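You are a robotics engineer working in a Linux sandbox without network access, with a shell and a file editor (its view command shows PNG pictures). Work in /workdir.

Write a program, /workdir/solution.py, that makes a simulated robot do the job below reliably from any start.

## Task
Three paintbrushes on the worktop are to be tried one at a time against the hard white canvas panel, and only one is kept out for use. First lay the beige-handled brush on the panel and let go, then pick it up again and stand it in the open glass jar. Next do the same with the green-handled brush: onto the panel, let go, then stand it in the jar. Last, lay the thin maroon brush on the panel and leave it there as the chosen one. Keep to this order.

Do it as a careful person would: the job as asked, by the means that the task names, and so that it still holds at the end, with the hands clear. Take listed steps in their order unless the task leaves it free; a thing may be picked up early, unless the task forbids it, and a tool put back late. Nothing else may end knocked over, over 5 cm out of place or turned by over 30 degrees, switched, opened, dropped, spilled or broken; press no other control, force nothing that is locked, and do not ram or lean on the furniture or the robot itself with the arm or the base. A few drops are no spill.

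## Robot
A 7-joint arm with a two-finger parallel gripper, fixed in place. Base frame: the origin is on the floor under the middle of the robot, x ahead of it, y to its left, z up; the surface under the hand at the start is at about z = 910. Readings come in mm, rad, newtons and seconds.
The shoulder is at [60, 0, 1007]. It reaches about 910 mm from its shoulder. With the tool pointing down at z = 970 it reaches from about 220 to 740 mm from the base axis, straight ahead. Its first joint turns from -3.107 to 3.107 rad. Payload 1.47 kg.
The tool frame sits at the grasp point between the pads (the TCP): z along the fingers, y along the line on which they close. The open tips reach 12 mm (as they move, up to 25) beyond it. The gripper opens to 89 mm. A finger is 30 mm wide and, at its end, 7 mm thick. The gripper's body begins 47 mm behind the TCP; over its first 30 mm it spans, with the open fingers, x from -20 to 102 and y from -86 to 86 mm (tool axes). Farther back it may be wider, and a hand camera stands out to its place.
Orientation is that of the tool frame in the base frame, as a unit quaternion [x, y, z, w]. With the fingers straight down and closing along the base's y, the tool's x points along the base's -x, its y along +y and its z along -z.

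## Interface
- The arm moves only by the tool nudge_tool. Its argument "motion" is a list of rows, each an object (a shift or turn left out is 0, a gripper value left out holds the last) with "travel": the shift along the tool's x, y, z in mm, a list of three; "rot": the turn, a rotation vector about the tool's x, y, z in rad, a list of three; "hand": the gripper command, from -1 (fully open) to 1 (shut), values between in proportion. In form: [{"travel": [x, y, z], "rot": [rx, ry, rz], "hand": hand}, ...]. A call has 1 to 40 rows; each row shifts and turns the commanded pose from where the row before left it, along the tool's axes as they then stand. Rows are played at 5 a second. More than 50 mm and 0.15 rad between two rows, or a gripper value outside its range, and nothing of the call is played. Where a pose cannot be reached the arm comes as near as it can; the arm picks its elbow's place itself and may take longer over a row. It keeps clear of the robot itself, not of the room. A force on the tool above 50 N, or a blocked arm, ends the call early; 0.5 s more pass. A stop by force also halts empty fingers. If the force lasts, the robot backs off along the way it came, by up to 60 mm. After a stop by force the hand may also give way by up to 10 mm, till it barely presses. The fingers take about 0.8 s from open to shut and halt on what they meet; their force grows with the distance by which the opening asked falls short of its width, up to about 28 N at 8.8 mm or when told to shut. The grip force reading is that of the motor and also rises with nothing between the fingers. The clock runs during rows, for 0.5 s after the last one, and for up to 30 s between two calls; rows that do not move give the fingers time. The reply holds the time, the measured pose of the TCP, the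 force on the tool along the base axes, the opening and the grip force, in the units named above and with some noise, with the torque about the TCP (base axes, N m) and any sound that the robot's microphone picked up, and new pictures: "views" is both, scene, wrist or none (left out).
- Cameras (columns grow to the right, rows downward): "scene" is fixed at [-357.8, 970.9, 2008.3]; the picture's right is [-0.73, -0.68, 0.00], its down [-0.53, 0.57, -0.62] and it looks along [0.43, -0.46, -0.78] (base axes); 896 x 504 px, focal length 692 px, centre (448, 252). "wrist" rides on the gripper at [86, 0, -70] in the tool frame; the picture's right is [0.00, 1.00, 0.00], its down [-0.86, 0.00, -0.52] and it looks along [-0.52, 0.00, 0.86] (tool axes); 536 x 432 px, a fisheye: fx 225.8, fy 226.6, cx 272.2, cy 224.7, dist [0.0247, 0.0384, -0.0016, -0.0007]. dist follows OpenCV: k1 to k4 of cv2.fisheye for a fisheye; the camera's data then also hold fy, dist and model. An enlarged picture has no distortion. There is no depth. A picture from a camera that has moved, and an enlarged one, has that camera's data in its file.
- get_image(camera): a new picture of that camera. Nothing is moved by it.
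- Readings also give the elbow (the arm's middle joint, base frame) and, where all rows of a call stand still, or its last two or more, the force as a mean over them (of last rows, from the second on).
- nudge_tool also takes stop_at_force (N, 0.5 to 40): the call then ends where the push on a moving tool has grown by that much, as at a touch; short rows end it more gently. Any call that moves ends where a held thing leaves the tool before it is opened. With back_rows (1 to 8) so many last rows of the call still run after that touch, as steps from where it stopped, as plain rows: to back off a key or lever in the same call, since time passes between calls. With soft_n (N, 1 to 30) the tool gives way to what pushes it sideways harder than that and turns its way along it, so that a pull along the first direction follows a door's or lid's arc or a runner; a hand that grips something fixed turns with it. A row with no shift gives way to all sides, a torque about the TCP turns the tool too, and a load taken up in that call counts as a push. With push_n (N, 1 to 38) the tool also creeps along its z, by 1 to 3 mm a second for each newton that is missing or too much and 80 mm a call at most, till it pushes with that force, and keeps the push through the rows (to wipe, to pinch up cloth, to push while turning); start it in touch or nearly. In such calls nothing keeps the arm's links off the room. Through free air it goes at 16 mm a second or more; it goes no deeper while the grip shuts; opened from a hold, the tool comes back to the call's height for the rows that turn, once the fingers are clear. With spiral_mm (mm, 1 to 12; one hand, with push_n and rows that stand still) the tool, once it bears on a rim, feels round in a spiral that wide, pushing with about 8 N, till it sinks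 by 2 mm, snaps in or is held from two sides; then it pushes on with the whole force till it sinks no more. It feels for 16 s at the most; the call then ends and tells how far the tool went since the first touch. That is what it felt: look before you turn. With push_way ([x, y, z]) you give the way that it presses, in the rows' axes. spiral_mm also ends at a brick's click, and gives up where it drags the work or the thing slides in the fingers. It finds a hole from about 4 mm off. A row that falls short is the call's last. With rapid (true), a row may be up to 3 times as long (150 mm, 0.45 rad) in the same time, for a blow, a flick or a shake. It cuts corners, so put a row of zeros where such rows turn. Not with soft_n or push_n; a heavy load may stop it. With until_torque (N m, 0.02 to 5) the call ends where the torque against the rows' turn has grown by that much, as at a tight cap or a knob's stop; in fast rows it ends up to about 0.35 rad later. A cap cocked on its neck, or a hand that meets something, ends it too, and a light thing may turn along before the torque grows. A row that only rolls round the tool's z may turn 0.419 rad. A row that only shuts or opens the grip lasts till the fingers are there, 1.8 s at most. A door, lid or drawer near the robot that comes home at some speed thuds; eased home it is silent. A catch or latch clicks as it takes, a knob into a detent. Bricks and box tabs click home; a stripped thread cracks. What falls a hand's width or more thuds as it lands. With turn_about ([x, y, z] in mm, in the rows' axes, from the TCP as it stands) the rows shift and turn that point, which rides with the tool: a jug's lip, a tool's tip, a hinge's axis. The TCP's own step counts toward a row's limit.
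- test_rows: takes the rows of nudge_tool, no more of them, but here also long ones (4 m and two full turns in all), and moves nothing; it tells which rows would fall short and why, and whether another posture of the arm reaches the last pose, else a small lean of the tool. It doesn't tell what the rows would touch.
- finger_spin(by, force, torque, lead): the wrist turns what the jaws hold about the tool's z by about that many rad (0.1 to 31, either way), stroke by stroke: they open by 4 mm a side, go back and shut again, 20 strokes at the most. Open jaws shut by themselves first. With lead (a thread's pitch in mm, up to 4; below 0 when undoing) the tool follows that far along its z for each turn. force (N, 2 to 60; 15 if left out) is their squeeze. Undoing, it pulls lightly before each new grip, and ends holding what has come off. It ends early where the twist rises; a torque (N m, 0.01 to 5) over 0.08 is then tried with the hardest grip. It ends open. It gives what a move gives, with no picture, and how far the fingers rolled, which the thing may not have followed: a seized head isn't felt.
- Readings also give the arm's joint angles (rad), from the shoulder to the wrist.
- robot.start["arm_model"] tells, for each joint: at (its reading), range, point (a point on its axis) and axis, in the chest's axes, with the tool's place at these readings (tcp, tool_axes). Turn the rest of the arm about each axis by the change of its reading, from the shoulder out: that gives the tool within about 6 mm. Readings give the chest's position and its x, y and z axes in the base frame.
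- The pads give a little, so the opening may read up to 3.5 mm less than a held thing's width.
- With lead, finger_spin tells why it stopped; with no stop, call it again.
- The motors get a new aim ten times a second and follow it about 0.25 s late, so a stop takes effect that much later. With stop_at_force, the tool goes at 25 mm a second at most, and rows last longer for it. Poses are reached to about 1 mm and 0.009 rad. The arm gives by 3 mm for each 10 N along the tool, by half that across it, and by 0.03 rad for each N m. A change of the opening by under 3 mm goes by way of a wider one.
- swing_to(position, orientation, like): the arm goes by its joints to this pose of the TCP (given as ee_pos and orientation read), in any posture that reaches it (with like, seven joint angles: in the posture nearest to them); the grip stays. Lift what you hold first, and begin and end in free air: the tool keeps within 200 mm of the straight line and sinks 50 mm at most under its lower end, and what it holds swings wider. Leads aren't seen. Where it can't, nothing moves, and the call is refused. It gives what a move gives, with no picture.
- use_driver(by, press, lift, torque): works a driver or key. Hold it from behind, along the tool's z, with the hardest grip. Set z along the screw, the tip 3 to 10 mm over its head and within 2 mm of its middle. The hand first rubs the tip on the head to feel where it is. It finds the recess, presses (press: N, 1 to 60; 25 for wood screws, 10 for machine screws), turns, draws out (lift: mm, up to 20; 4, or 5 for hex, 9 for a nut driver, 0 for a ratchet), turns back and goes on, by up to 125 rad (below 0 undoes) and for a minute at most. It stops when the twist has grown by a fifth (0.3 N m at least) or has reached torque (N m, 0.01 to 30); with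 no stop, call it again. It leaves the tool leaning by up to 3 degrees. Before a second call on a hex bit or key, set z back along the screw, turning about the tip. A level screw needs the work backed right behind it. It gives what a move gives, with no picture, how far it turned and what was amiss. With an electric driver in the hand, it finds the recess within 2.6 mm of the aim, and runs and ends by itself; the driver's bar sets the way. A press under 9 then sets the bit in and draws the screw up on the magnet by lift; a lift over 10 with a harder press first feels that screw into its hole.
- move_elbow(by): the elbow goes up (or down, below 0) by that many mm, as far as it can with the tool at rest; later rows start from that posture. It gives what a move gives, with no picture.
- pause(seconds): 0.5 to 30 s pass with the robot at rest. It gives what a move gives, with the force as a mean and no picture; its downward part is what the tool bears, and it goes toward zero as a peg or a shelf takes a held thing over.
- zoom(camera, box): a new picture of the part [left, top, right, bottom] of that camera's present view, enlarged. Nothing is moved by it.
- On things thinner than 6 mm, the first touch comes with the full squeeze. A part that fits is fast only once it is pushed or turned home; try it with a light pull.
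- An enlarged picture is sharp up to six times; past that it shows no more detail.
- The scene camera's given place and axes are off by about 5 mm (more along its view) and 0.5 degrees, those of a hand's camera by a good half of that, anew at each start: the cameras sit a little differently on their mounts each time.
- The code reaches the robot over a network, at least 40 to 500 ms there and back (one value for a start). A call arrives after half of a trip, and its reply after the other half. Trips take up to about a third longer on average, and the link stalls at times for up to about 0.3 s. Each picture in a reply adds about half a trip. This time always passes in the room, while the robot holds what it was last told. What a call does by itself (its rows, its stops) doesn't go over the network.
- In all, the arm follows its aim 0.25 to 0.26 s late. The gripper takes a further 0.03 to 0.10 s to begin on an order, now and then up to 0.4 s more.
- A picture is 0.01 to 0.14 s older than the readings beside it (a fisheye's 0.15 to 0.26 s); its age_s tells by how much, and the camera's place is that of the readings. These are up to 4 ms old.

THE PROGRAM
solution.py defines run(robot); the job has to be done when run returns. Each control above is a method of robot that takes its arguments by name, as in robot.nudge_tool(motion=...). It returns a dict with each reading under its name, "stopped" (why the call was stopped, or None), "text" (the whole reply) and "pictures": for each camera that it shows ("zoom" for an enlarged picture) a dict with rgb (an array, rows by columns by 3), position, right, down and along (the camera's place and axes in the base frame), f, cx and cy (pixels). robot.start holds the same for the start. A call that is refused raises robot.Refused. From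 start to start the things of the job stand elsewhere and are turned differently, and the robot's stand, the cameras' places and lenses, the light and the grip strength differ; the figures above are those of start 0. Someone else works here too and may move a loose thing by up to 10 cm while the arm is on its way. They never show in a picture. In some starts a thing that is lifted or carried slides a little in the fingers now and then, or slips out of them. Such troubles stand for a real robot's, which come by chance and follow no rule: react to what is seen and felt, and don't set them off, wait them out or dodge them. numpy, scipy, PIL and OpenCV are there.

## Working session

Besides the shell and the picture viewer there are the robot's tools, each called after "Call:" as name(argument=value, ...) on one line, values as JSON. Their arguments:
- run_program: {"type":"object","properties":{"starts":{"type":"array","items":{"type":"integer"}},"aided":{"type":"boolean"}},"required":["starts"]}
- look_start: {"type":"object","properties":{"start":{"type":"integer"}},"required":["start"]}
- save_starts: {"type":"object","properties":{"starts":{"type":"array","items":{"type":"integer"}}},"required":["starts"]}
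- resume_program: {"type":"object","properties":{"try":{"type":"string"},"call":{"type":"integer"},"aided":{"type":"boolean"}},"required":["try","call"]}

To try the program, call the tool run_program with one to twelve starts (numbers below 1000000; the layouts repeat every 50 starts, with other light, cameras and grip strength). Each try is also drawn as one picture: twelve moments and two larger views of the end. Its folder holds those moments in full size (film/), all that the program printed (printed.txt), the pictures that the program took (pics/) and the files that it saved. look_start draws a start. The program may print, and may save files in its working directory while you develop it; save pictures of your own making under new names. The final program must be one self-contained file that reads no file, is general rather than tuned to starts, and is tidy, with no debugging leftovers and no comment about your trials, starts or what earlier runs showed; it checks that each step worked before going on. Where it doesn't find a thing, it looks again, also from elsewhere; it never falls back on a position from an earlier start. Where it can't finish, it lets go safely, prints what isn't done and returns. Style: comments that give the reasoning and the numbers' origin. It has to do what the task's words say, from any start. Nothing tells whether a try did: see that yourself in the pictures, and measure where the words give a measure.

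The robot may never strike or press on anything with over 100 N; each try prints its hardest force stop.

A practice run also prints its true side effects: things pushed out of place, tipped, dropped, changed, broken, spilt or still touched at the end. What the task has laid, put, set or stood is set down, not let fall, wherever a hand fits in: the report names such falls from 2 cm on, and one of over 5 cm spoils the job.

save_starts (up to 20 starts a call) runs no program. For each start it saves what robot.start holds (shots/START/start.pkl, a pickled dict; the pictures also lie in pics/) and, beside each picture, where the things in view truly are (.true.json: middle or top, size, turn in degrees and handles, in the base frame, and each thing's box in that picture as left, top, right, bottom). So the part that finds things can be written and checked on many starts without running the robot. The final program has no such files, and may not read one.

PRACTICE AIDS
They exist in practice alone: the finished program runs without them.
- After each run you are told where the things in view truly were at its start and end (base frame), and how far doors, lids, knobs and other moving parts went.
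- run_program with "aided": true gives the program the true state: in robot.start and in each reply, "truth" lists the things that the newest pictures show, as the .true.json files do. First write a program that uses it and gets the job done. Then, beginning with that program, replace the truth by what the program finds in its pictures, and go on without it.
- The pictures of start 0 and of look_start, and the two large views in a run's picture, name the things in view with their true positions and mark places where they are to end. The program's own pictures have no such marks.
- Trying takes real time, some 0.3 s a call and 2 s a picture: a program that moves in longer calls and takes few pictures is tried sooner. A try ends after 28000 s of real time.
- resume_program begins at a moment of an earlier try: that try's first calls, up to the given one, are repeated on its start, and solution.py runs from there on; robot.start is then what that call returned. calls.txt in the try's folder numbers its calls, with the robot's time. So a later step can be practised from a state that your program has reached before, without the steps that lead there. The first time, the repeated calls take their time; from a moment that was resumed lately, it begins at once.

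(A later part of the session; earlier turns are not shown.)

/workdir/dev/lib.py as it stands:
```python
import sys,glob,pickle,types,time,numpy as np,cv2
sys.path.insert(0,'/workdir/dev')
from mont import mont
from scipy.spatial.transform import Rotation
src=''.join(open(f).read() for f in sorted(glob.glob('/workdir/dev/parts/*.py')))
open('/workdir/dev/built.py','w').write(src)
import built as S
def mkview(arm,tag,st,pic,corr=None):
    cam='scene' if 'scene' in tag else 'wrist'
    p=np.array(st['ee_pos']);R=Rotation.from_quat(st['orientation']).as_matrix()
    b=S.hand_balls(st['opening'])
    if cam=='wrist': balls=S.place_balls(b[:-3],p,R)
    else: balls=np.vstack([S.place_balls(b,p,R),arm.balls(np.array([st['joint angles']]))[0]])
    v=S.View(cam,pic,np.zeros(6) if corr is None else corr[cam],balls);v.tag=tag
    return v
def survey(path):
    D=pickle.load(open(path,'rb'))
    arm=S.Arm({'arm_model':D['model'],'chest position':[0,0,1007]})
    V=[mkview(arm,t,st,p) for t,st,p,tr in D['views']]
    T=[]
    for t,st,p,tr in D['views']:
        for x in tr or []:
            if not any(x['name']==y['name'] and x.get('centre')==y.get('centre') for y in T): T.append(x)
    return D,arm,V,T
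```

```bash
cd /workdir/dev && cat parts/3_plan.py parts/4_hand.py
```

```text
# ----------------------------------------------------------------------------
# Planning. Many ways to do a step are checked against the room, and the one
# with the most space and the least motion is taken.
# ----------------------------------------------------------------------------

HOVER = 90.0     # the hand waits this high over a grasp; its camera then sees a whole brush
SPREAD = 32.0    # opening around a handle: 9 mm to spare on each side of the thickest


def corner_gap(a, b):
    """Signed distance to the region where both a and b are below 0."""
    return np.hypot(np.maximum(a, 0), np.maximum(b, 0)) + np.minimum(np.maximum(a, b), 0)


def cylinder_gap(balls, cylinders):
    """The least distance of each set of balls from upright cylinders."""
    x, y, z, radius = np.moveaxis(balls.astype(np.float32), -1, 0)
    gap = np.full(x.shape[:-1], 500.0)
    for cx, cy, size, bottom, top in np.float32(cylinders):
        outside = corner_gap(np.hypot(x - cx, y - cy) - size, np.maximum(bottom - z, z - top))
        gap = np.minimum(gap, (outside - radius).min(-1))
    return gap


def brush_balls(brush, pose):
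    s = np.linspace(brush.stations[0], brush.stations[-1], 19)
    centres = along(pose, s)
    radii = np.broadcast_to(radius_at(brush, s)[:, None], centres.shape[:-1] + (1,))
    return np.concatenate([centres, radii], -1)


def shortfall(gap, least, ample):
    """A cost that grows from 0 to 1 as a gap shrinks, and is endless below the least."""
    return np.where(gap < least, np.inf, ramp(gap, ample, least) ** 2)


def pick_from(stack, index):
    return Pose(stack.centre[index], stack.axis[index])


def grasps(brush, stations, tilts, camera_sides):
    """Ways to hold a lying brush, as its poses in the tool frame.

    A positive tilt points the fingers toward the tail, and camera side 1 puts
    the camera there. The fingertips' lowest corner stays 1 mm off the surface.
    """
    s, tilt, side = (c[:, None] for c in combinations(stations, np.radians(tilts), camera_sides))
    x, _, z = np.eye(3)
    axis = -side * np.cos(tilt) * x - np.sin(tilt) * z
    up = side * np.sin(tilt) * x - np.cos(tilt) * z
    corner = -15 * side * np.sign(tilt) * x + tip_reach(SPREAD) * z
    return Pose(corner + (radius_at(brush, 20) - 1) * up - s * axis, axis)


def tool_pose(grasp, pose, side):
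    """The tool's pose that brings a held brush to a pose, with the hand on the given side."""
    def frame(axis, toward):
        third = unit(np.cross(axis, toward))
        return np.stack(np.broadcast_arrays(axis, np.cross(third, axis), third), -1)

    R = frame(pose.axis, side) @ np.swapaxes(frame(grasp.axis, -UP), -1, -2)
    return pose.centre - apply(R, grasp.centre), R


def panel_pose(brush, panel):
    """A brush along each of the panel's diagonals, both ways: the only lines of 218 mm.

    The thin brush fits. A flat one is shifted so that its bristles, which bear
    on the surface, are on the panel and only its raised tail sticks out.
    """
    corner = np.arctan2(PANEL[1], PANEL[0])
    axis = heading(bearing(panel.axis) + np.array([corner, -corner, np.pi + corner, np.pi - corner]))
    shift = max(brush.stations[-1] - 104, 0)
    return Pose(panel.centre + radius_at(brush, 20) * UP - shift * axis, axis)


# A way into the jar: the level direction in which the hand points, the brush's
# lean, the direction of that lean, and how far beside the jar's middle it passes.
Entry = namedtuple("Entry", "azimuth lean toward aside")


def jar_pose(brush, jar, entry):
    """The brush on the jar's floor, the side its hand is on, and where it crosses the rim.

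    It goes in along its own leaning axis, so that it has only a little way to
    tip, in a known direction, when it is let go.
    """
    toward, lean = heading(entry.toward), np.asarray(entry.lean)[..., None]
    axis = np.cos(lean) * UP + np.sin(lean) * toward
    # The rim is crossed off its middle, which leaves the tail room on the floor.
    mouth = (at_height(jar, JAR_RIM) + 25 * lean * toward
             + np.asarray(entry.aside)[..., None] * np.cross(UP, toward))
    tail = mouth - (JAR_RIM - JAR_FLOOR) / np.cos(lean) * axis
    return Pose(tail - brush.stations[0] * axis, axis), -heading(entry.azimuth), mouth


def brush_cylinders(brush, pose):
    return [(x, y, r + 1, z - r, z + r) for x, y, z, r in brush_balls(brush, pose)]


JAR_STROKE = 145.0   # from the jar's floor to where the tail waits 40 mm over the rim
WITHDRAWAL = 70.0    # back along the fingers, clear of a standing brush
COMPASS = np.radians(np.arange(0, 360, 15))

# Grasps as stations, tilts in degrees and camera sides. For the jar, the fingers
# have to stay above its rim, and the camera has to look toward the tail.
LAY_GRASPS = (-25, 0, 20, 32), (0, -20, 20), (1, -1)
JAR_GRASPS = (20, 33, 46), (20, 35, 45), (1,)

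# For each way to do a step: the index of the choice, the posture to start in,
# the cost, and the balls that hand and arm sweep.
Ways = namedtuple("Ways", "choice q cost swept")


class Room:
    """The furniture and the things as last seen, and plans that keep clear of them."""

    def __init__(self, arm, inward, edge):
        self.arm, self.inward, self.edge = arm, inward, edge
        self.along = np.cross(UP, inward)
        self.panel = self.jar = None
        self.brushes = {}
        # Until the survey is done, the whole worktop counts as filled up to 235 mm.
        self.bystanders = [cylinder(inward * (edge + 5000), 5000, 0, 235)]

    def depth(self, points):
        return points @ self.inward - self.edge

    def place(self, aside, depth, z):
        return aside * self.along + (self.edge + depth) * self.inward + z * UP

    def on_panel(self, brush):
        """Whether the brush lies there with all of it over the panel but its very ends."""
        pose = self.brushes.get(brush)
        return (pose is not None and not stands(pose)
                and over_panel(self.panel, along(pose, [-75, 85]), 0).all())

    def obstacles(self, without, jar=True):
        cylinders = list(self.bystanders)
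        if jar and self.jar is not None:
            cylinders += [cylinder(self.jar, JAR_RADIUS, 0, 85), cylinder(self.jar, 30, 85, 103)]
        for brush, pose in self.brushes.items():
            if brush != without:
                cylinders += brush_cylinders(brush, pose)
        return cylinders

    def gap(self, balls, cylinders, touching=0):
        """Distance from the room. The first `touching` balls may meet the worktop."""
        depth, z = self.depth(balls[..., :3]), balls[..., 2]
        worktop = corner_gap(-depth, z - TOP)
        worktop[..., :touching] = np.inf
        fixed = np.min([worktop, corner_gap(SHELF - depth, SHELF_Z - z), WALL - depth], 0)
        return np.minimum((fixed - balls[..., 3]).min(-1), cylinder_gap(balls, cylinders))

    def arm_gap(self, q, hand, cylinders):
        """The links' distance from the room, and the hand's from the robot's own body."""
        links = self.arm.balls(q)
        outer = np.concatenate([links[:, 12:], hand], 1)
        column = [(*self.arm.shoulder[:2], 70, 0, self.arm.shoulder[2] + 60)]
        upper = (norm(outer[:, :, None, :3] - links[:, None, :3, :3])
                 - outer[:, :, None, 3] - links[:, None, :3, 3]).min((1, 2))
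        return np.min([self.gap(links, cylinders), cylinder_gap(outer, column), upper], 0)

    def ways(self, brush, points, R, cost):
        """The postures in which the tool, turned as R, can follow each row of points."""
        cylinders, balls = self.obstacles(brush), hand_balls(SPREAD)
        # The wrist is 247 mm behind the TCP and gets at most 730 mm from the shoulder.
        near = norm(points - 247 * R[:, None, :, 2] - self.arm.shoulder).max(1) < 730
        choice = np.flatnonzero(near & np.isfinite(cost))
        hand = place_balls(balls, points[choice], R[choice, None])
        cost = cost.copy()
        cost[choice] += 3 * shortfall(self.gap(hand, cylinders, PAD_BALLS).min(1), 3, 25)
        # Of very many choices, a varied lot of the cheaper ones will do.
        choice = choice[np.argsort(cost[choice] + RANDOM.uniform(0, 3, len(choice)))[:500]]
        choice = choice[np.isfinite(cost[choice])]
        if not len(choice):
            return Ways(choice, np.zeros((0, 7)), np.zeros(0), np.zeros((0, 1, 4)))
        index, start = self.arm.postures(points[choice, 0], R[choice])
        # With the wrist bent backward, swing_to often finds no way.
        choice, cost = choice[index], cost[choice[index]] + 1.5 * ramp(start[:, 5], 0.4, -0.2)
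        q, swept = start, []
        for p in np.swapaxes(points[choice], 0, 1):
            q, found = self.arm.solve(p, R[choice], q, 4)
            hand = place_balls(balls, p, R[choice])
            gap = self.arm_gap(q, hand[:, PAD_BALLS:], cylinders)
            slack = np.where(found, self.arm.slack(q), -1)
            cost += 2 * (shortfall(gap, 15, 60) + shortfall(slack, 0, 0.4)) / points.shape[1]
            swept += [hand, self.arm.balls(q)[:, 6:] + (0, 0, 0, 12)]
        good = np.isfinite(cost)
        return Ways(choice[good], start[good], cost[good], np.concatenate(swept, 1)[good])

    def ways_down(self, brush, grasp, pose):
        """Ways to come straight down to lying poses, with or for the brush."""
        p, R = tool_pose(grasp, pose, UP)
        points = p[:, None] + np.linspace(HOVER, 0, 4)[:, None] * UP
        return self.ways(brush, points, R, np.zeros(len(p)))

    def ways_to_lay(self, brush, grasp, poses):
        """Ways to lay the brush down, for each grasp and pose, and the pose of each."""
        which, where = combinations(range(len(grasp.centre)), range(len(poses.centre)))
        grasp, pose = pick_from(grasp, which), pick_from(poses, where)
        ways = self.ways_down(brush, grasp, pose)
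        # Upright fingers near the brush's balance point, 15 mm from its middle, hold it best.
        cost = (3 * shortfall(cylinder_gap(brush_balls(brush, pose), self.obstacles(brush)), 2, 25)
                + 1.5 * np.abs(grasp.axis[:, 2]) + 0.004 * np.abs(station(grasp) - 15))
        return (ways._replace(choice=which[ways.choice], cost=ways.cost + cost[ways.choice]),
                where[ways.choice])

    def ways_to_stand(self, brush, grasp, hindrance):
        """Ways into the jar, for each grasp and entry, and the entry of each."""
        azimuth, lean, turn, aside = combinations(
            bearing(self.jar - self.arm.shoulder) + np.radians(np.arange(-135, 136, 15)),
            np.radians((10, 17)), COMPASS[::3], (0,) if brush == BEIGE_BRUSH else (-11, 0, 11))
        entry = Entry(azimuth, lean, azimuth + turn, aside)
        pose, side, mouth = jar_pose(brush, self.jar, entry)
        stroke = np.linspace(JAR_STROKE, 0, 5)[:, None] * pose.axis[:, None]
        moving = brush_balls(brush, Pose(pose.centre[:, None] + stroke, pose.axis[:, None]))
        cost = (3 * shortfall(self.gap(moving, self.obstacles(brush, jar=False), 19).min(1), 0, 12)
                + shortfall(JAR_MOUTH - 7 - norm((mouth - self.jar)[:, :2]), 2, 14)
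                + np.interp(entry.toward, COMPASS, hindrance, period=2 * np.pi)
                + 0.25 * (1 - np.cos(turn)))    # leaning away, it tips out of the fingers
        # The hand's picture ends at a slope of 0.42 to the fingers; the mouth should be in it.
        ahead = along(grasp, [brush.stations[0] - 40])[:, 0] - CAMERA
        awkward = 1.5 * ramp(ahead[:, 0] / ahead[:, 2], 0.3, 0.55) + 0.004 * station(grasp)
        which, way = combinations(range(len(grasp.centre)), range(len(cost)))
        p, R = tool_pose(pick_from(grasp, which), pick_from(pose, way), side[way])
        back = -WITHDRAWAL * np.array([[0.5], [1.0]]) * R[:, None, :, 2]
        ways = self.ways(brush, p[:, None] + np.concatenate([stroke[way], back], 1), R,
                         cost[way] + awkward[which])
        way = way[ways.choice]
        swept = np.concatenate([ways.swept, moving[way, -1] - (0, 0, 0, 3)], 1)
        return ways._replace(choice=which[ways.choice], swept=swept), Entry(*np.array(entry)[:, way])

    def hindrance(self, brush):
        """What it costs the later steps if this brush leans each way in the jar."""
        steps = []
        for later in BRUSHES[BRUSHES.index(brush) + 1:]:
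            options, places = grasps(later, *LAY_GRASPS), panel_pose(later, self.panel)
            empty = copy.copy(self)
            empty.brushes = {other: pose for other, pose in self.brushes.items() if stands(pose)}
            steps += [self.ways_down(later, options, self.brushes[later]),
                      empty.ways_to_lay(later, options, places)[0]]
            if later != MAROON_BRUSH:
                options = grasps(later, *JAR_GRASPS)
                steps += [empty.ways_to_lay(later, options, places)[0],
                          empty.ways_to_stand(later, options, 0 * COMPASS)[0]]
        costs = np.zeros(len(COMPASS))
        for ways in steps:
            # Only what comes within 130 mm of the jar can meet a brush in it.
            distance = norm(ways.swept[..., :2] - self.jar[:2]) - ways.swept[..., 3]
            balls = ways.swept[:, (distance < 130).any(0)] if (distance < 130).any() else ways.swept
            for k, toward in enumerate(heading(COMPASS)[:, :2]):
                resting = standing_pose(brush, self.jar, np.r_[-29 * toward, 18 * toward])
                gap = cylinder_gap(balls, brush_cylinders(brush, resting))
                costs[k] += (ways.cost + 3 * shortfall(gap, 3, 25)).min(initial=15)
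        # It may come to rest a step of the compass off its aim.
        costs = (np.roll(costs, 1) + 2 * costs + np.roll(costs, -1)) / 4
        return costs - costs.min()

    def costs_to_jar(self, brush):
        """For each diagonal of the panel, the cost of going on from there to the jar."""
        options, poses = grasps(brush, *JAR_GRASPS), panel_pose(brush, self.panel)
        onward, _ = self.ways_to_stand(brush, options, self.hindrance(brush))
        return np.array([best_chain(None, self.ways_down(brush, options, pick_from(poses, k)),
                                    onward).min(initial=20) for k in range(4)])

    def route(self, start, goal, balls, held):
        """Postures to swing through, each reached in a straight line of the joints."""
        cylinders = self.obstacles(held)

        def gap(q):
            hand = place_balls(balls, *self.arm.forward(q)[:2])
            return np.minimum(self.gap(hand, cylinders), self.arm_gap(q, hand, cylinders) - 10)

        ends = np.array([start, goal])
        (first, last), spare = self.arm.forward(ends)[0], gap(ends) - 2
        for stops in (0, 1, 2, 3, 3, 5, 5):
            count, t = 100 if stops else 1, np.linspace(0, 1, stops + 2)[:, None]
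            arch = np.sqrt(np.maximum(4 * t * (1 - t), 0))
            lift = (RANDOM.uniform(0, 250, (count, 1, 1)) * UP
                    + RANDOM.normal(0, 25 * stops, (count, 1, 3)) * [1, 1, 0])
            q = start + t * (goal - start) + arch * RANDOM.normal(0, 0.1 * stops, (count, 1, 7))
            aim = first + t * (last - first) + arch * lift
            q = self.arm.solve(aim.reshape(-1, 3), None, q.reshape(-1, 7), 6)[0].reshape(q.shape)
            q[:, 0], q[:, -1] = start, goal
            share = np.linspace(0, 1, 80 // (stops + 1))[:, None]
            path = q[:, :-1, None] + share * np.diff(q, axis=1)[:, :, None]
            tcp = self.arm.forward(path.reshape(-1, 7))[0].reshape(path.shape[:-1] + (3,))
            # swing_to takes another way if the tool strays 200 mm or sinks 50 mm.
            line = tcp[:, :, :1] + share * (tcp[:, :, -1:] - tcp[:, :, :1])
            good = ((norm(tcp - line) < 130)
                    & (tcp[..., 2] > line[..., 2].min(2, keepdims=True) - 30)).all((1, 2))
            good &= (self.arm.slack(q[:, 1:-1]) > 0).all(1)
            cost = norm(np.diff(q, axis=1)).sum(1)
            if held:
                # Low and over the worktop, a brush that slips can be picked up again.
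                good &= self.depth(tcp).min((1, 2)) > min(60, self.depth(first), self.depth(last)) - 20
                cost += tcp[..., 2].mean((1, 2)) / 100
            # 25 mm are kept, or near an end as much as that end has.
            for k in np.flatnonzero(good)[np.argsort(cost[good])]:
                samples = path[k].reshape(-1, 7)
                need = np.min(spare + 60 * norm(samples[:, None] - ends) ** 2, 1)
                if (gap(samples) > np.minimum(need, 25)).all():
                    return q[k, 1:]
        return None


def best_chain(q, first, second):
    """The cheapest way to go on from posture q by a first and a second way with one grasp."""
    if not len(first.cost) or not len(second.cost):
        return np.full(len(first.cost), np.inf)
    travel = np.where(first.choice[:, None] == second.choice,
                      effort(first.q[:, None], second.q) + second.cost, np.inf)
    return (0 if q is None else 0.3 * effort(q, first.q)) + first.cost + travel.min(1)


def effort(q0, q1):
    """The cost of a swing; the last joint only spins the hand and counts less."""
    return 0.4 * norm((q1 - q0) * [1, 1, 1, 1, 1, 1, 0.5])


# ----------------------------------------------------------------------------
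# Driving the robot
# ----------------------------------------------------------------------------

class Hand:
    """The robot's controls in base coordinates, with its latest readings."""

    def __init__(self, robot):
        self.robot, self.arm = robot, Arm(robot.start)
        self.corrections = {"wrist": np.zeros(6), "scene": np.zeros(6)}
        self.read(robot.start)

    def read(self, reply):
        self.p, self.q = np.array(reply["ee_pos"]), np.array(reply["joint angles"])
        self.R = Rotation.from_quat(reply["orientation"]).as_matrix()
        self.opening, self.force = reply["opening"], np.array(reply["force"])
        self.stopped = reply.get("stopped")

    def settle(self):
        """Wait out the arm's lag and a picture's age, 0.26 s each."""
        self.read(self.robot.pause(seconds=0.5))

    def glide(self, p, R=None, step=18.0, touch=None):
        """Go straight to a pose; with touch (N), say whether something stopped the hand."""
        spin = self.R.T @ turn_between(self.R, self.R if R is None else R)
        count = int(np.clip(np.ceil(max(norm(p - self.p) / step, norm(spin) / 0.08)), 1, 40))
        frames = self.R @ Rotation.from_rotvec(np.outer(range(count), spin / count)).as_matrix()
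        rows = [{"travel": ((p - self.p) / count @ frame).tolist(), "rot": (spin / count).tolist()}
                for frame in frames]
        guard = {"stop_at_force": touch} if touch else {}
        self.read(self.robot.nudge_tool(motion=rows, **guard))
        stopped = self.stopped
        self.settle()
        self.stopped = stopped
        return bool(stopped)

    def set_opening(self, opening):
        self.read(self.robot.nudge_tool(motion=[{"hand": 1 - 2 * opening / FULL_OPENING}]))
        self.settle()

    def swing(self, q):
        p, R = self.arm.forward(q[None])[:2]
        self.read(self.robot.swing_to(position=p[0].tolist(), like=q.tolist(),
                                      orientation=Rotation.from_matrix(R[0]).as_quat().tolist()))

    def view(self, camera, picture):
        hand = place_balls(hand_balls(self.opening), self.p, self.R)
        # The last three balls are the hand's camera, which doesn't see itself.
        balls = hand[:-3] if camera == "wrist" else np.vstack([hand, self.arm.balls(self.q[None])[0]])
        return View(camera, picture, self.corrections[camera], balls)

    def picture(self, camera):
        return self.view(camera, self.robot.get_image(camera=camera)["pictures"][camera])

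    def enlarged(self, camera, box):
        reply = self.robot.zoom(camera=camera, box=[float(edge) for edge in box])
        return self.view(camera, reply["pictures"]["zoom"])

    def close_up(self, view, points):
        """An enlarged picture of the points, as a list that is empty if they are out of view."""
        pixels = view.project(points)
        pixels = np.clip(pixels[pixels[:, 0] > -1e3], 0, view.size)
        if not len(pixels) or np.ptp(pixels, axis=0).min() < 20:
            return []
        return [self.enlarged(view.camera, [*pixels.min(0), *pixels.max(0)])]
```

```bash
cd /workdir/dev && cat parts/5_job.py; cat debug.py
```

```text
# ----------------------------------------------------------------------------
# The job
# ----------------------------------------------------------------------------

# Least scores at which a thing counts as seen: about half of a clear sighting.
BRUSH_SEEN, PANEL_SEEN, JAR_SEEN = 0.3, 0.15, 0.18
TOUCH = 3.0      # N; six times the noise of the force reading
REACH = 130.0    # around a thing's last place: it may have been moved by 100 mm
PATIENCE = 6     # setbacks in a row before the job is given up


def box_around(centre, half, height):
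    """The corners of a box that stands on a point."""
    return centre + np.column_stack(combinations((-half, half), (-half, half), (0, height)))


def shift_between(brush, a, b):
    """How far the ends of a brush are apart in two poses."""
    ends = [brush.stations[0], brush.stations[-1]]
    return norm(along(a, ends) - along(b, ends)).max()


def stack(*poses):
    return Pose(*map(np.array, zip(*poses)))


class Job:
    def __init__(self, robot):
        self.robot, self.hand = robot, Hand(robot)
        first = [self.hand.view(name, robot.start["pictures"][name]) for name in ("scene", "wrist")]
        self.scene = first[0]
        self.room = Room(self.hand.arm, *find_front_edge(first))
        # The part of the worktop that the arm reaches, and a little beyond its edge.
        self.worktop = Grid(self.room.place(0, 290, TOP), self.room.along, (640, 330), 1.5)
        self.calibrated = False
        self.held = self.grasp = None
        self.laid = None         # the brush last let go of on the panel
        self.tried = set()       # the brushes that were then seen to lie there
        self.places = []         # where brushes were taken from: level spots for a brush
        self.setbacks = 0        # since the last step that worked
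        # A point of free air that a straight line leads to; at first, above all things.
        self.refuge = at_height(self.hand.p, max(self.hand.p[2], TOP + 290))

    # -- Getting about -------------------------------------------------------

    def balls(self):
        balls = hand_balls(self.hand.opening)
        return np.vstack([balls, brush_balls(self.held, self.grasp)]) if self.held else balls

    def take_best(self, ways, cost):
        """Swing to the start of the cheapest way that can be got to, and return its index."""
        # After a setback some chance is mixed in, so that the same way isn't tried again.
        cost = cost + RANDOM.uniform(0, 0.5 * self.setbacks, len(cost))
        for k in np.argsort(cost)[:min(np.isfinite(cost).sum(), 8)]:
            route = self.room.route(self.hand.q, ways.q[k], self.balls(), self.held)
            if route is None:
                continue
            self.refuge = None
            try:
                for q in route:
                    self.hand.swing(q)
                    self.check_grip()
                    if self.hand.stopped:
                        raise Setback(f"the arm was stopped on its way ({self.hand.stopped})")
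            except self.robot.Refused:
                continue
            self.hand.settle()
            self.refuge = self.hand.p
            return k
        raise Setback("no free way for the arm")

    def glide(self, p, R=None):
        """A move through free air."""
        stopped = self.hand.glide(p, R)
        self.check_grip()
        if stopped or norm(self.hand.p - p) > 6:
            raise Setback(f"the hand fell short of its aim ({self.hand.stopped})")

    def leave(self, shift):
        self.refuge = self.hand.p + shift
        self.glide(self.refuge)

    def feel(self, p, way, early):
        """Creep on to p along `way`. Something has to stop the hand within `early` mm of it."""
        touched = False
        # 3 mm rows while far off; the 1 mm rows keep a touch under 10 N despite the lag.
        for aim, step in ((p - 9 * way, 3.0), (p + 14 * way, 1.0)):
            while not touched and (aim - self.hand.p) @ way > 3:
                start = self.hand.p
                touched = self.hand.glide(aim - max((aim - start) @ way - 110, 0) * way,
                                          step=step, touch=TOUCH)
                self.check_grip()
                if not touched and (self.hand.p - start) @ way < 1:
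                    raise Setback("the arm can't go on")
        short = (p - self.hand.p) @ way
        if not touched or short > early:
            raise Setback(f"a touch came {short:.0f} mm early" if touched else "no surface is felt")

    def check_grip(self):
        # Even the thin handle keeps the fingers 4 mm apart.
        if self.held and self.hand.opening < 2.5:
            name, self.held = self.held.name, None
            raise Setback(f"the {name} has slipped out of the fingers")

    # -- Looking -------------------------------------------------------------

    def view_from(self, aside, depth):
        """Go to where the hand's camera looks down on this part of the worktop."""
        room, p = self.room, self.room.place(aside, depth, TOP + 285)
        # Turned outward as the arm is, and tilted to make up for the camera's slant.
        R = (Rotation.from_euler("z", bearing(room.inward) + aside / 900)
             * Rotation.from_euler("x", np.pi) * Rotation.from_euler("y", 0.42)).as_matrix()
        gap = room.gap(place_balls(self.balls(), p, R), room.obstacles(self.held))
        ways = room.ways(self.held, p[None, None], R[None], shortfall(gap[None], 15, 25))
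        self.take_best(ways, ways.cost + effort(self.hand.q, ways.q))

    def survey(self, offset):
        """Pictures of the whole worktop, taken along a zigzag."""
        hand, room, views = self.hand, self.room, []
        stations = [(-360, 130), (-216, 250), (-72, 110), (72, 270), (216, 110), (360, 230)]
        if hand.p @ room.along > 0:
            stations.reverse()
        for k, (aside, depth) in enumerate(stations):
            try:
                self.view_from(aside + offset, depth - offset)
            except Setback as reason:
                print("A viewpoint is left out:", reason)
            if not self.held and hand.opening < 80 and hand.p[2] > TOP + 270:
                hand.set_opening(FULL_OPENING)    # out of the camera's way
            views += [hand.picture("wrist"), hand.enlarged("wrist", (134, 50, 410, 326))]
            # The scene camera gets each part of the worktop while the arm is off it.
            part = room.place(stations[(k + 3) % 6][0], 300, TOP)
            views += hand.close_up(self.scene, box_around(part, 200, 220))
        if not self.calibrated:
            sharp = [view for view in views if not view.fisheye]
            hand.corrections, self.calibrated = calibrate(sharp, self.worktop), True
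            for view in views + [self.scene]:
                view.correct(hand.corrections[view.camera])
        return views

    def look(self, centre, height=0):
        """New pictures of a place from both cameras."""
        wide = self.hand.picture("wrist")
        views = [wide, *self.hand.close_up(self.scene, box_around(centre, 170, height))]
        if height:    # the jar's thin rim needs the hand's camera enlarged too
            views += self.hand.close_up(wide, box_around(centre + 80 * UP, 70, 80))
        return views

    def near(self, centre, half):
        return Grid(centre, self.room.along, (half + REACH,) * 2, 1.5)

    def take_stock(self):
        """Find all things; where one isn't seen, look again from other places."""
        room, grid = self.room, self.worktop
        for offset in (0, 50, -40):
            views = self.survey(offset)
            panel, panel_score = find_panel(views, grid, room.panel)
            jar, jar_score = find_jar(views, grid, room.jar)
            seen, brushes = {"panel": panel_score > PANEL_SEEN, "jar": jar_score > JAR_SEEN}, {}
            for brush in BRUSHES:
                if brush != self.held:
                    brushes[brush], score = max(find_lying_brush(brush, views, grid, panel),
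                                                find_standing_brush(brush, views, jar),
                                                key=lambda found: found[1])
                    seen[brush.name] = score > BRUSH_SEEN
            if all(seen.values()):
                room.panel, room.jar, room.brushes = panel, jar, brushes
                room.bystanders = find_bystanders(views, grid, jar)
                return
        raise Lost("can't find the " + " and the ".join(name for name in seen if not seen[name]))

    def see_panel(self, views):
        """Update the panel's place, and return how far its corners have moved."""
        old = self.room.panel
        panel, score = find_panel(views, self.near(old.centre, 100), old)
        if score < PANEL_SEEN:
            raise Setback("the panel isn't in sight")
        # The panel looks the same turned end for end; this keeps the diagonals' numbers.
        self.room.panel = panel._replace(axis=panel.axis * np.copysign(1, panel.axis @ old.axis))
        return norm(panel.centre - old.centre) + 109 * norm(self.room.panel.axis - old.axis)

    def see_jar(self, views):
        """Update the jar and what stands in it, and return how far it has moved."""
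        room, old = self.room, self.room.jar
        jar, score = find_jar(views, self.near(old, 40), old)
        if score < JAR_SEEN:
            raise Setback("the jar isn't in sight")
        room.jar = jar
        for brush, pose in room.brushes.items():
            if stands(pose):
                new, score = find_standing_brush(brush, views, jar)
                carried = pose._replace(centre=pose.centre + jar - old)
                room.brushes[brush] = new if score > BRUSH_SEEN else carried
        return norm(jar - old)

    def see_lying(self, brush, views):
        """Update a lying brush's place, and return how far its ends have moved."""
        old = self.room.brushes[brush]
        pose, score = find_lying_brush(brush, views, self.near(old.centre, 100), self.room.panel)
        if score < BRUSH_SEEN:
            raise Setback(f"the {brush.name} isn't in sight")
        self.room.brushes[brush] = pose
        return shift_between(brush, old, pose)

    def see_standing(self, brush, views):
        self.room.brushes[brush], score = find_standing_brush(brush, views, self.room.jar)
        if score < BRUSH_SEEN:
            raise Setback(f"the {brush.name} isn't seen in the jar")

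    def see_held(self, views):
        """Update the grasp, and return how far the brush's ends have moved in the hand."""
        self.check_grip()
        old = self.grasp
        grasp, score = find_held_brush(self.held, views, old, self.hand.p, self.hand.R)
        if score < BRUSH_SEEN:
            raise Setback(f"the {self.held.name} isn't seen in the fingers")
        self.grasp = grasp
        return shift_between(self.held, old, grasp)

    # -- Taking and placing --------------------------------------------------

    def pick(self, brush, options, onward):
        """Take a lying brush by the grasp that best suits the ways onward()."""
        hand, room = self.hand, self.room
        hand.set_opening(SPREAD)
        for _ in range(4):
            ways = room.ways_down(brush, options, room.brushes[brush])
            best = self.take_best(ways, best_chain(hand.q, ways, onward()))
            grasp = pick_from(options, ways.choice[best])
            # Look from above and again just short of it; plan anew if it has been moved.
            for height in (25, 15):
                if self.see_lying(brush, self.look(room.brushes[brush].centre)) > 25:
                    break
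                p, R = tool_pose(grasp, room.brushes[brush], UP)
                self.glide(p + height * UP, R)
            else:
                break
            self.glide(self.refuge)
        else:
            raise Setback(f"the {brush.name} doesn't stay in place")
        self.feel(p, -UP, 8)
        self.glide(hand.p + 1.0 * UP)
        hand.set_opening(0)
        # The opening may read up to 3.5 mm less than the handle is thick.
        if abs(hand.opening - 2 * radius_at(brush, station(grasp))) > 4.5:
            raise Setback(f"the fingers didn't close on the {brush.name}")
        pose = room.brushes.pop(brush)
        self.places.append(pose)
        self.laid = None
        self.held, self.grasp = brush, Pose((pose.centre - hand.p) @ hand.R, pose.axis @ hand.R)
        self.leave(HOVER * UP)
        self.see_held(self.look(pose.centre + HOVER * UP))

    def release(self, pose):
        self.room.brushes[self.held], self.held = pose, None
        self.hand.set_opening(SPREAD)

    def lower(self, pose, height):
        """Bring the held brush to this height over a lying pose; from 0, lay it down."""
        p, R = tool_pose(self.grasp, pose, UP)
        self.glide(p + max(height, 15) * UP, R)
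        if not height:
            self.feel(p, -UP, 15)
            self.release(pose)
            self.leave(HOVER * UP)

    def put_aside(self):
        """Lay the held brush back where a brush has lain before."""
        places = stack(*self.places)
        ways, which = self.room.ways_to_lay(self.held, stack(self.grasp), places)
        best = self.take_best(ways, ways.cost + effort(self.hand.q, ways.q))
        self.lower(pick_from(places, which[best]), 0)

    # -- The steps -----------------------------------------------------------

    def try_on_panel(self, brush):
        """Lay a brush on the panel, let go, and look where it lies."""
        hand, room = self.hand, self.room
        then = np.zeros(4) if brush == MAROON_BRUSH else room.costs_to_jar(brush)

        def onward(options):
            ways, diagonals = room.ways_to_lay(brush, options, panel_pose(brush, room.panel))
            return ways._replace(cost=ways.cost + then[diagonals]), diagonals

        if not self.held:
            options = grasps(brush, *LAY_GRASPS)
            self.pick(brush, options, lambda: onward(options)[0])
        for _ in range(4):
            ways, diagonals = onward(stack(self.grasp))
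            diagonal = diagonals[self.take_best(ways, ways.cost + effort(hand.q, ways.q))]
            for height in (25, 0):
                views = self.look(room.panel.centre)
                if max(self.see_held(views), self.see_panel(views)) > 25:
                    break
                self.lower(pick_from(panel_pose(brush, room.panel), diagonal), height)
            else:
                break
            self.glide(self.refuge)
        else:
            raise Setback("the panel doesn't stay in place")
        self.laid = brush
        views = self.look(room.panel.centre)
        self.see_panel(views)
        self.see_lying(brush, views)
        if not room.on_panel(brush):
            raise Setback(f"the {brush.name} doesn't lie well on the panel")

    def stand_in_jar(self, brush):
        """Stand a brush in the jar, let go, and see that it stands there."""
        hand, room = self.hand, self.room
        hindrance = room.hindrance(brush)
        if not self.held:
            options = grasps(brush, *JAR_GRASPS)
            self.pick(brush, options, lambda: room.ways_to_stand(brush, options, hindrance)[0])
        for _ in range(4):
            ways, entries = room.ways_to_stand(brush, stack(self.grasp), hindrance)
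            best = self.take_best(ways, ways.cost + effort(hand.q, ways.q))
            for height in (JAR_STROKE - 15, JAR_STROKE - 30):
                views = self.look(room.jar, 330)
                if max(self.see_held(views), self.see_jar(views)) > 20:
                    break
                pose, side, _ = jar_pose(brush, room.jar, Entry(*np.array(entries)[:, best]))
                p, R = tool_pose(self.grasp, pose, side)
                self.glide(p + height * pose.axis, R)
            else:
                break
            self.glide(self.refuge)
        else:
            raise Setback("the jar doesn't stay in place")
        self.feel(p, -pose.axis, 25)
        self.check_in_jar(self.look(room.jar, 240))
        self.release(pose)
        self.leave(-WITHDRAWAL * hand.R[:, 2])
        self.see_standing(brush, self.look(room.jar, 240))

    def check_in_jar(self, views):
        """Before letting go: the jar hasn't gone elsewhere and the handle is in its mouth."""
        hand, room = self.hand, self.room
        jar, score = find_jar(views, self.near(room.jar, 40), room.jar)
        self.see_held(views)
        centre, axis = hand.p + hand.R @ self.grasp.centre, hand.R @ self.grasp.axis
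        at_rim = centre + (JAR_RIM - centre[2]) / axis[2] * axis
        if norm((at_rim - (jar if score > JAR_SEEN else room.jar))[:2]) > JAR_MOUTH + 5:
            raise Setback(f"the {self.held.name} has missed the jar")

    def check_all(self):
        """Take the hand clear and see that everything is still as it was left."""
        room = self.room
        self.view_from(np.clip((room.jar + room.panel.centre) @ room.along / 2, -250, 250), 110)
        views = self.look(room.jar, 240)
        for brush in BRUSHES[:2]:
            self.see_standing(brush, views)
        views = self.look(room.panel.centre)
        self.see_panel(views)
        self.see_lying(MAROON_BRUSH, views)

    def steps_left(self):
        """What is still to do, in the task's order, going by what was last seen."""
        room, steps = self.room, []
        if self.laid and room.on_panel(self.laid):
            self.tried.add(self.laid)
        for brush in BRUSHES:
            chosen = brush == MAROON_BRUSH
            if brush not in self.tried or chosen and not room.on_panel(brush):
                steps.append((self.try_on_panel, brush, "laid on the panel"))
            if not chosen and not (brush in room.brushes and stands(room.brushes[brush])):
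                steps.append((self.stand_in_jar, brush, "stood in the jar"))
        return steps

    # -- Setbacks ------------------------------------------------------------

    def back_out(self):
        if not self.held and self.hand.opening < SPREAD - 3:
            self.hand.set_opening(SPREAD)
        if self.refuge is not None:
            self.hand.glide(self.refuge)
        self.check_grip()

    def recover(self):
        """Get into free air and find all things anew."""
        self.back_out()
        if self.held and self.setbacks % 2 == 0:    # twice no luck: take it afresh
            self.put_aside()
        self.take_stock()

    def give_up(self):
        """Leave the hand empty and clear."""
        for _ in range(3):
            try:
                self.back_out()
                if self.held:
                    self.put_aside()
                return self.view_from(0, 110)
            except (Setback, self.robot.Refused):
                self.setbacks += 1
        if self.held:
            # With no way to a known spot, it is set down on whatever is below.
            start = self.hand.p
            self.hand.glide(at_height(start, TOP), step=8.0, touch=TOUCH)
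            self.hand.set_opening(SPREAD)
            self.hand.glide(start)

    def run(self):
        fresh = False
        for _ in range(8 * PATIENCE):
            try:
                if not fresh:
                    self.recover()
                    fresh = True
                for step, brush, _ in self.steps_left()[:1]:
                    step(brush)
                    self.setbacks = 0
                if not self.steps_left():
                    self.check_all()
                if not self.steps_left():
                    print("Done: two brushes stand in the jar, the maroon one lies on the panel.")
                    return
            except (Setback, self.robot.Refused) as reason:
                print("Setback:", reason)
                self.setbacks, fresh = self.setbacks + 1, False
                if self.setbacks == PATIENCE or isinstance(reason, Lost):
                    break
        self.give_up()
        left = [f"the {brush.name} is still to be {aim}" for _, brush, aim in self.steps_left()]
        print("Not done:", "; ".join(left) or "the result couldn't be confirmed")


def run(robot):
    Job(robot).run()


# ---- development only: logging ----
import pickle, time, traceback
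_run = run
def run(robot):
    log = {'calls': [], 'looks': []}
    truth = {}
    def f(v, n=0): return '[' + ' '.join(f'{x:.{n}f}' for x in np.ravel(v)) + ']'
    out = open('log.txt', 'w')
    def note(*a): print(f"{log.get('t', 0):6.1f}", *[str(x).replace('the force on the tool changed by as much as was asked; the commanded pose now lies on the row\'s line, as far along as the tool got', 'TOUCH') for x in a], file=out, flush=True)
    import builtins
    globals()['print'] = lambda *a, **k: builtins.print(*a, **k) if k else (builtins.print(f"{log.get('t', 0):.0f}", *a), note('PRINT', *a))
    class Spy:
        start = robot.start; Refused = robot.Refused
        def __getattr__(self, name):
            def call(**kw):
                try: r = getattr(robot, name)(**kw)
                except robot.Refused as x:
                    note('REFUSED', name, x, f(kw.get('like', []), 2), 'from', f(log.get('q', []), 2)); raise
                if r.get('truth') is not None: log['truth'] = r['truth'] + log.get('truth', [])[:60]
                if 'time_s' in r: log['t'] = r['time_s']; log['q'] = r['joint angles']
                if name == 'swing_to':
                    d = np.abs(np.array(r['joint angles']) - kw['like']).max()
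                    note('  swing', f(r['ee_pos']), f(r['joint angles'], 1), f'dq {d:.2f}' if d > .05 else '', r['stopped'] or '')
                elif name == 'nudge_tool' and (r['stopped'] or 'hand' in kw['motion'][0]):
                    note('  nudge', f(r['ee_pos'], 1), 'F', f(r['force'], 1), 'open', r['opening'], r['gripper_force'], r['stopped'] or '')
                if 'sound' in r or 'thud' in r['text']: note('  SOUND', r.get('sound'), [l for l in r['text'].split('\n') if 'thud' in l])
                return r
            return call
    def true(word, c):
        L = [x for x in log.get('truth', []) if word in x['name'] and 'centre' in x]
        L = [x for x in L[:12] if norm(np.array(x['centre']) - c) < 150] or L
        return min(L[:3], key=lambda x: norm(np.array(x['centre']) - c)) if L else None
    def wrap(name, show):
        old = globals()[name]
        def new(*a):
            r = old(*a); note(' ', name[5:], show(a, r)); return r
        globals()[name] = new
    def versus(word, c):
        x = true(word, c)
        return '' if x is None else f" err {f(c - x['centre'])} yaw {x['yaw']:.0f} tilt {x['tilt']}"
    def brush(a, r): return f"{a[0].name[:5]} {r[1]:.2f} {f(r[0].centre)} yaw {np.degrees(bearing(r[0].axis)):.0f} tilt {np.degrees(np.arcsin(r[0].axis[2])):.0f}" + versus('paintbrush', r[0].centre)
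    def held(a, r):
        c, d = a[3] + a[4] @ r[0].centre, a[4] @ r[0].axis
        x = true('paintbrush', c); tr = ''
        if x is not None:
            ct = (np.array(x['centre']) - a[3]) @ a[4]; tr = f" TRUE-in-hand {f(ct, 1)}"
        return (f"{a[0].name[:5]} {r[1]:.2f} station {(PAD - r[0].centre) @ r[0].axis:.0f} (slid {(r[0].centre - a[2].centre) @ r[0].axis:.0f}) pivot {np.degrees(np.cross(a[2].axis, r[0].axis)[1]):.1f}"
                f" yaw {np.degrees(bearing(d)):.0f} tilt {np.degrees(np.arcsin(d[2])):.0f}" + versus('paintbrush', c) + tr)
    wrap('find_lying_brush', brush); wrap('find_standing_brush', brush); wrap('find_held_brush', held)
    wrap('find_panel', lambda a, r: f"{r[1]:.2f} {f(r[0].centre)} yaw {np.degrees(bearing(r[0].axis)) - 90:.0f}" + versus('canvas', r[0].centre))
    wrap('find_jar', lambda a, r: f"{r[1]:.2f} {f(r[0])}" + versus('glass', r[0] + 51 * UP))
    def step(name):
        old = getattr(Job, name)
        def new(self, *a, **k):
            note(name.upper(), *[getattr(x, 'name', x) for x in a if not isinstance(x, np.ndarray)])
            return old(self, *a, **k)
        setattr(Job, name, new)
    for name in ('try_on_panel', 'stand_in_jar', 'take_stock', 'put_aside', 'check_all', 'give_up'):
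        if hasattr(Job, name): step(name)
    def keeper(name):
        old = getattr(Job, name)
        def new(self, *a, **k):
            views = old(self, *a, **k)
            log['job'] = self
            pickle.dump(dict(kind=name, t=log['t'], p=self.hand.p, R=self.hand.R, q=self.hand.q, opening=self.hand.opening, corr=self.hand.corrections,
                             held=self.held and self.held.name, grasp=self.grasp and tuple(self.grasp), truth=log.get('truth'), n=self.room.inward, e=self.room.edge,
                             views=[(v.camera, v.data, np.packbits(v.free > .99)) for v in views]), open(f"look{len(log['looks']):02d}.pkl", 'wb'))
            note(f"  look{len(log['looks']):02d}"); log['looks'].append(1)
            return views
        setattr(Job, name, new)
    keeper('look'); keeper('survey')
    try: _run(Spy())
    except Exception: print(traceback.format_exc())
```

View /workdir/start0/pics/000_scene.png

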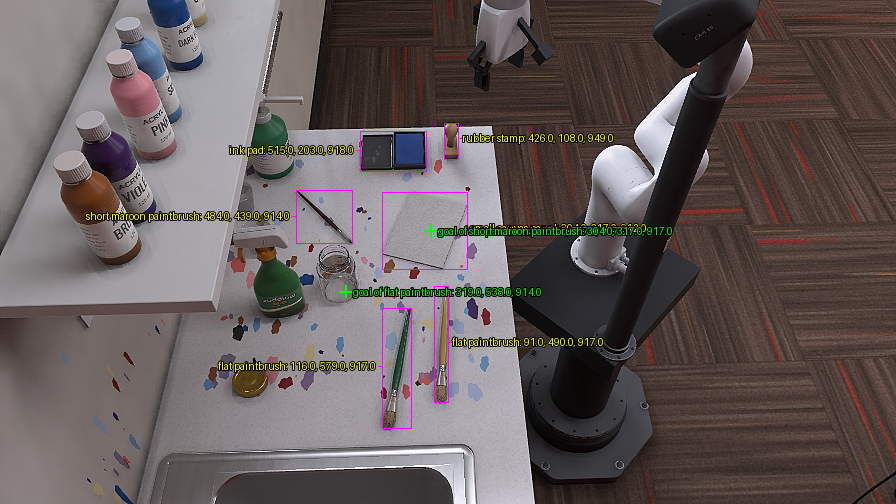

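```bash
cd /workdir/dev && cat t20.py | head -60; echo ------; cat t27.py; echo ------; cat t28.py; echo -----; cat t29.py; ls /workdir /workdir/*/ | head -80; df -h /workdir
```

```text
from lib import *
import json
def truth(s):
    st=pickle.load(open(f'/workdir/shots/{s}/start.pkl','rb'))
    f=(glob.glob(f'/workdir/runs/006_start{s}/views.pkl')+glob.glob(f'/workdir/runs/006_start{s+50}/views.pkl')+glob.glob(f'/workdir/runs/005_start{s}/views.pkl'))[0]
    D=pickle.load(open(f,'rb'));T=[]
    for v in D['views']:
        for x in v[3] or []:
            if not any(x['name']==y['name'] and x.get('centre')==y.get('centre') for y in T): T.append(x)
    st=dict(D['views'][0][1],pictures={'scene':D['views'][0][2],'wrist':D['views'][1][2]},arm_model=D['model'])
    return st,T
def room_of(s,oriented=True):
    st,T=truth(s);arm=S.Arm(st)
    V=[mkview(arm,c,st,st['pictures'][c]) for c in('scene','wrist')]
    room=S.Room(arm,*S.find_front_edge(V));room.bystanders=[];flat=[]
    for x in T:
        if 'centre' not in x or 'yaw' not in x: continue
        c=np.array(x['centre']);d=S.heading(np.radians(x['yaw']));n=x['name'];cy=S.cylinder
        if n=='glass jar': room.jar=S.at_height(c,910.)
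        if 'canvas' in n: room.panel=S.Pose(S.at_height(c,914.),np.cross(S.UP,d))
        if n=='flat paintbrush': flat.append(S.Pose(c,d))
        if 'maroon' in n: room.brushes[S.MAROON_BRUSH]=S.Pose(c,d)
        if n=='water mister':
            m=c+9*d
            room.bystanders+=([cy(m-o*d,28,0,120) for o in(-14,14)]+[cy(m-o*d,21,120,226) for o in(-24,-2,20,42)]) if oriented else [cy(m,44,0,226),cy(m,62,150,226)]
        if n=='green paint pump': room.bystanders+=[cy(c,54,0,200),cy(c,82,165,200)]
        if n=='rubber stamp': room.bystanders+=[cy(c,35,0,25),cy(c,20,0,80)]
        if n=='mixing cup': room.bystanders+=[cy(c,32,0,53)]
    for b,p in zip((S.BEIGE_BRUSH,S.GREEN_BRUSH),flat): room.brushes[b]=p
    return st,room
if __name__=='__main__':
  for s in range(20):
    out='%2d'%s
    for oriented in (True,False):
        st,room=room_of(s,oriented)
        if room.jar is None: out+=' no jar';break
        t=time.time();B=S.BEIGE_BRUSH
        G=S.grasps(B,(20,35,46),(20,35,45),(1,))
        w,e=room.ways_to_stand(B,G)
        if oriented: out+=' jar r%.0f d%.0f'%(S.norm((room.jar-room.arm.shoulder)[:2]),room.depth(room.jar))
        out+=' | n%d'%len(w.cost)
        if len(w.cost):
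            k=np.argmin(w.cost);out+=' c%.1f g%d az%.0f lean%.0f'%(w.cost[k],w.choice[k],np.degrees(e.azimuth[k]-S.bearing(room.jar-room.arm.shoulder)),np.degrees(e.lean[k]))
            if oriented: out+=' q%s t%.1f'%(w.q[k].round(1),time.time()-t)
    print(out,flush=True)
------
# whole-sequence planner test from the truth
from t20 import *
def stack(*p): return S.stack(*p)
def simulate(st,room,verbose=False):
    q=np.array([0.9,-0.2,0.0,1.8,0,1.2,0.]);q[0]=S.bearing(room.inward);out='';T=0
    ways=room.ways(None,room.place(0,200,1195)[None,None],(Rotation.from_euler("z", S.bearing(room.inward))*Rotation.from_euler("x", np.pi) * Rotation.from_euler("y", 0.42)).as_matrix()[None],np.zeros(1))
    q=ways.q[np.argmin(ways.cost+S.effort(q,ways.q))]
    def go(ways,cost,held=None,grasp=None,tag=''):
        nonlocal q,out
        balls=S.hand_balls(32 if not held else 13)
        if held: balls=np.vstack([balls,S.brush_balls(held,grasp)])
        for n,k in enumerate(np.argsort(cost)[:min(np.isfinite(cost).sum(),8)]):
            r=room.route(q,ways.q[k],balls,held)
            if r is not None:
                q=ways.q[k];out+=' %s%.1f%s%s%s'%(tag,ways.cost[k],'+'*(len(r)-1),'!'*n,'F' if q[5]<0.2 else '');return k
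        raise S.Setback(tag+' n%d'%np.isfinite(cost).sum())
    try:
        for b in S.BRUSHES:
            out+=' |'
            then=np.zeros(4) if b==S.MAROON_BRUSH else room.costs_to_jar(b)
            def onward(o):
                w,d=room.ways_to_lay(b,o,S.panel_pose(b,room.panel));return w._replace(cost=w.cost+then[d]-then.min()),d
            o=S.grasps(b,*S.LAY_GRASPS);w=room.ways_down(b,o,room.brushes[b])
            g=S.pick_from(o,w.choice[go(w,S.best_chain(q,w,onward(o)[0]),tag='p')]);room.brushes.pop(b)
            w,d=onward(stack(g));room.brushes[b]=S.pick_from(S.panel_pose(b,room.panel),d[go(w,w.cost+S.effort(q,w.q),b,g,'l')])
            if b==S.MAROON_BRUSH: break
            h=room.hindrance(b);o=S.grasps(b,*S.JAR_GRASPS);w=room.ways_down(b,o,room.brushes[b])
            if verbose: print(h.round(1))
            g=S.pick_from(o,w.choice[go(w,S.best_chain(q,w,room.ways_to_stand(b,o,h)[0]),tag='p')]);room.brushes.pop(b)
            w,e=room.ways_to_stand(b,stack(g),h);k=go(w,w.cost+S.effort(q,w.q),b,g,'s');e=S.Entry(*np.array(e)[:,k])
            out+='(t%.0f s%.0f turn%.0f)'%(np.degrees(np.arcsin(-g.axis[2])),S.station(g),np.degrees(e.toward-e.azimuth))
            pose,side,_=S.jar_pose(b,room.jar,e);p,R=S.tool_pose(g,pose,side)
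            q=q[None]
            for pp in (p+70*pose.axis,p,p-70*R[:,2]): q=room.arm.solve(pp[None],R[None],q,5)[0]
            q=q[0];t=S.heading(e.toward)[:2];room.brushes[b]=S.standing_pose(b,room.jar,np.r_[-29*t,18*t])
    except S.Setback as x: out+=' FAIL '+str(x)
    return out
if __name__=='__main__':
    for s in map(int,sys.argv[1:]):
        st,room=room_of(s);t=time.time()
        if room.jar is None or len(room.brushes)<3: print(s,'incomplete');continue
        print('%2d'%s,simulate(st,room,len(sys.argv)<4),' %.0fs'%(time.time()-t),flush=True)
------
from t20 import *
for s in (3,10):
    st,room=room_of(s);b=S.MAROON_BRUSH;pose=room.brushes[b]
    print(s,pose,[np.round(c) for c in room.bystanders if S.norm(np.array(c[:2])-pose.centre[:2])<200])
    stations=(-70,-50,-25,0,20,32,50);tilts=(-35,-20,0,20,35)
    for side in (1,-1):
        for t in tilts:
            o=S.grasps(b,stations,(t,),(side,));p,R=S.tool_pose(o,pose,S.UP)
            pts=p[:,None]+np.linspace(90,0,4)[:,None]*S.UP
            g=room.gap(S.place_balls(S.hand_balls(32),pts,R[:,None]),room.obstacles(b),18).min(1)
            w=room.ways_down(b,o,pose)
            print(side,t,g.round(),S.norm(pts-247*R[:,None,:,2]-room.arm.shoulder).max(1).round(),[round(float(w.cost[w.choice==k].min(initial=9)),1) for k in range(len(stations))])
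-----
from t20 import *
st,room=room_of(int(sys.argv[1]));b=S.BEIGE_BRUSH
print(room.jar,room.depth(room.jar),[np.round(c) for c in room.bystanders if S.norm(np.array(c[:2])-room.jar[:2])<200])
out=S.bearing(room.jar-room.arm.shoulder);print('outward',np.degrees(out),'inward',np.degrees(S.bearing(room.inward)))
for side in (1,-1):
  for t in (0,20,35,45):
    for s in (20,33,46):
        o=S.grasps(b,(s,),(t,),(side,));w,e=room.ways_to_stand(b,o,0*S.COMPASS)
        d={}
        for k in range(len(w.cost)):
            key=(round(np.degrees(e.azimuth[k]-out)),round(np.degrees(e.toward[k]-e.azimuth[k])));d[key]=min(d.get(key,99),w.cost[k])
        print(side,t,s,' '.join('%d/%d:%.1f'%(*k,v) for k,v in sorted(d.items()))[:260])
/workdir:
__pycache__
dev
pics
runs
shots
solution.py
start0

/workdir/__pycache__/:
solution.cpython-313.pyc

/workdir/dev/:
a.txt
b.txt
build.sh
built.py
collect.py
debug.py
geo.py
kin.py
lib.py
looks.py
m.png
m2.png
mont.py
old_5_job.py
parts
prep.py
s1.png
s2.png
s3.png
sheet.py
t1.py
t10.py
t11.py
t12.py
t13.py
t14.py
t15.py
t16.py
t17.py
t18.py
t19.py
t2.py
t20.py
t21.py
t22.py
t23.py
t24.py
t25.py
t26.py
t27.py
t28.py
t29.py
t3.py
t4.py
t5.py
t6.py
t7.py
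t8.py
t9.py

/workdir/pics/:

/workdir/runs/:
002_start1
003_start0
004_start1
005_start0
005_start10
005_start14
005_start16
005_start17
005_start18
005_start19
005_start2
005_start4
005_start6
005_start7
Filesystem      Size  Used Avail Use% Mounted on
/dev/vda        252G  3.9G   78G   5% /
```

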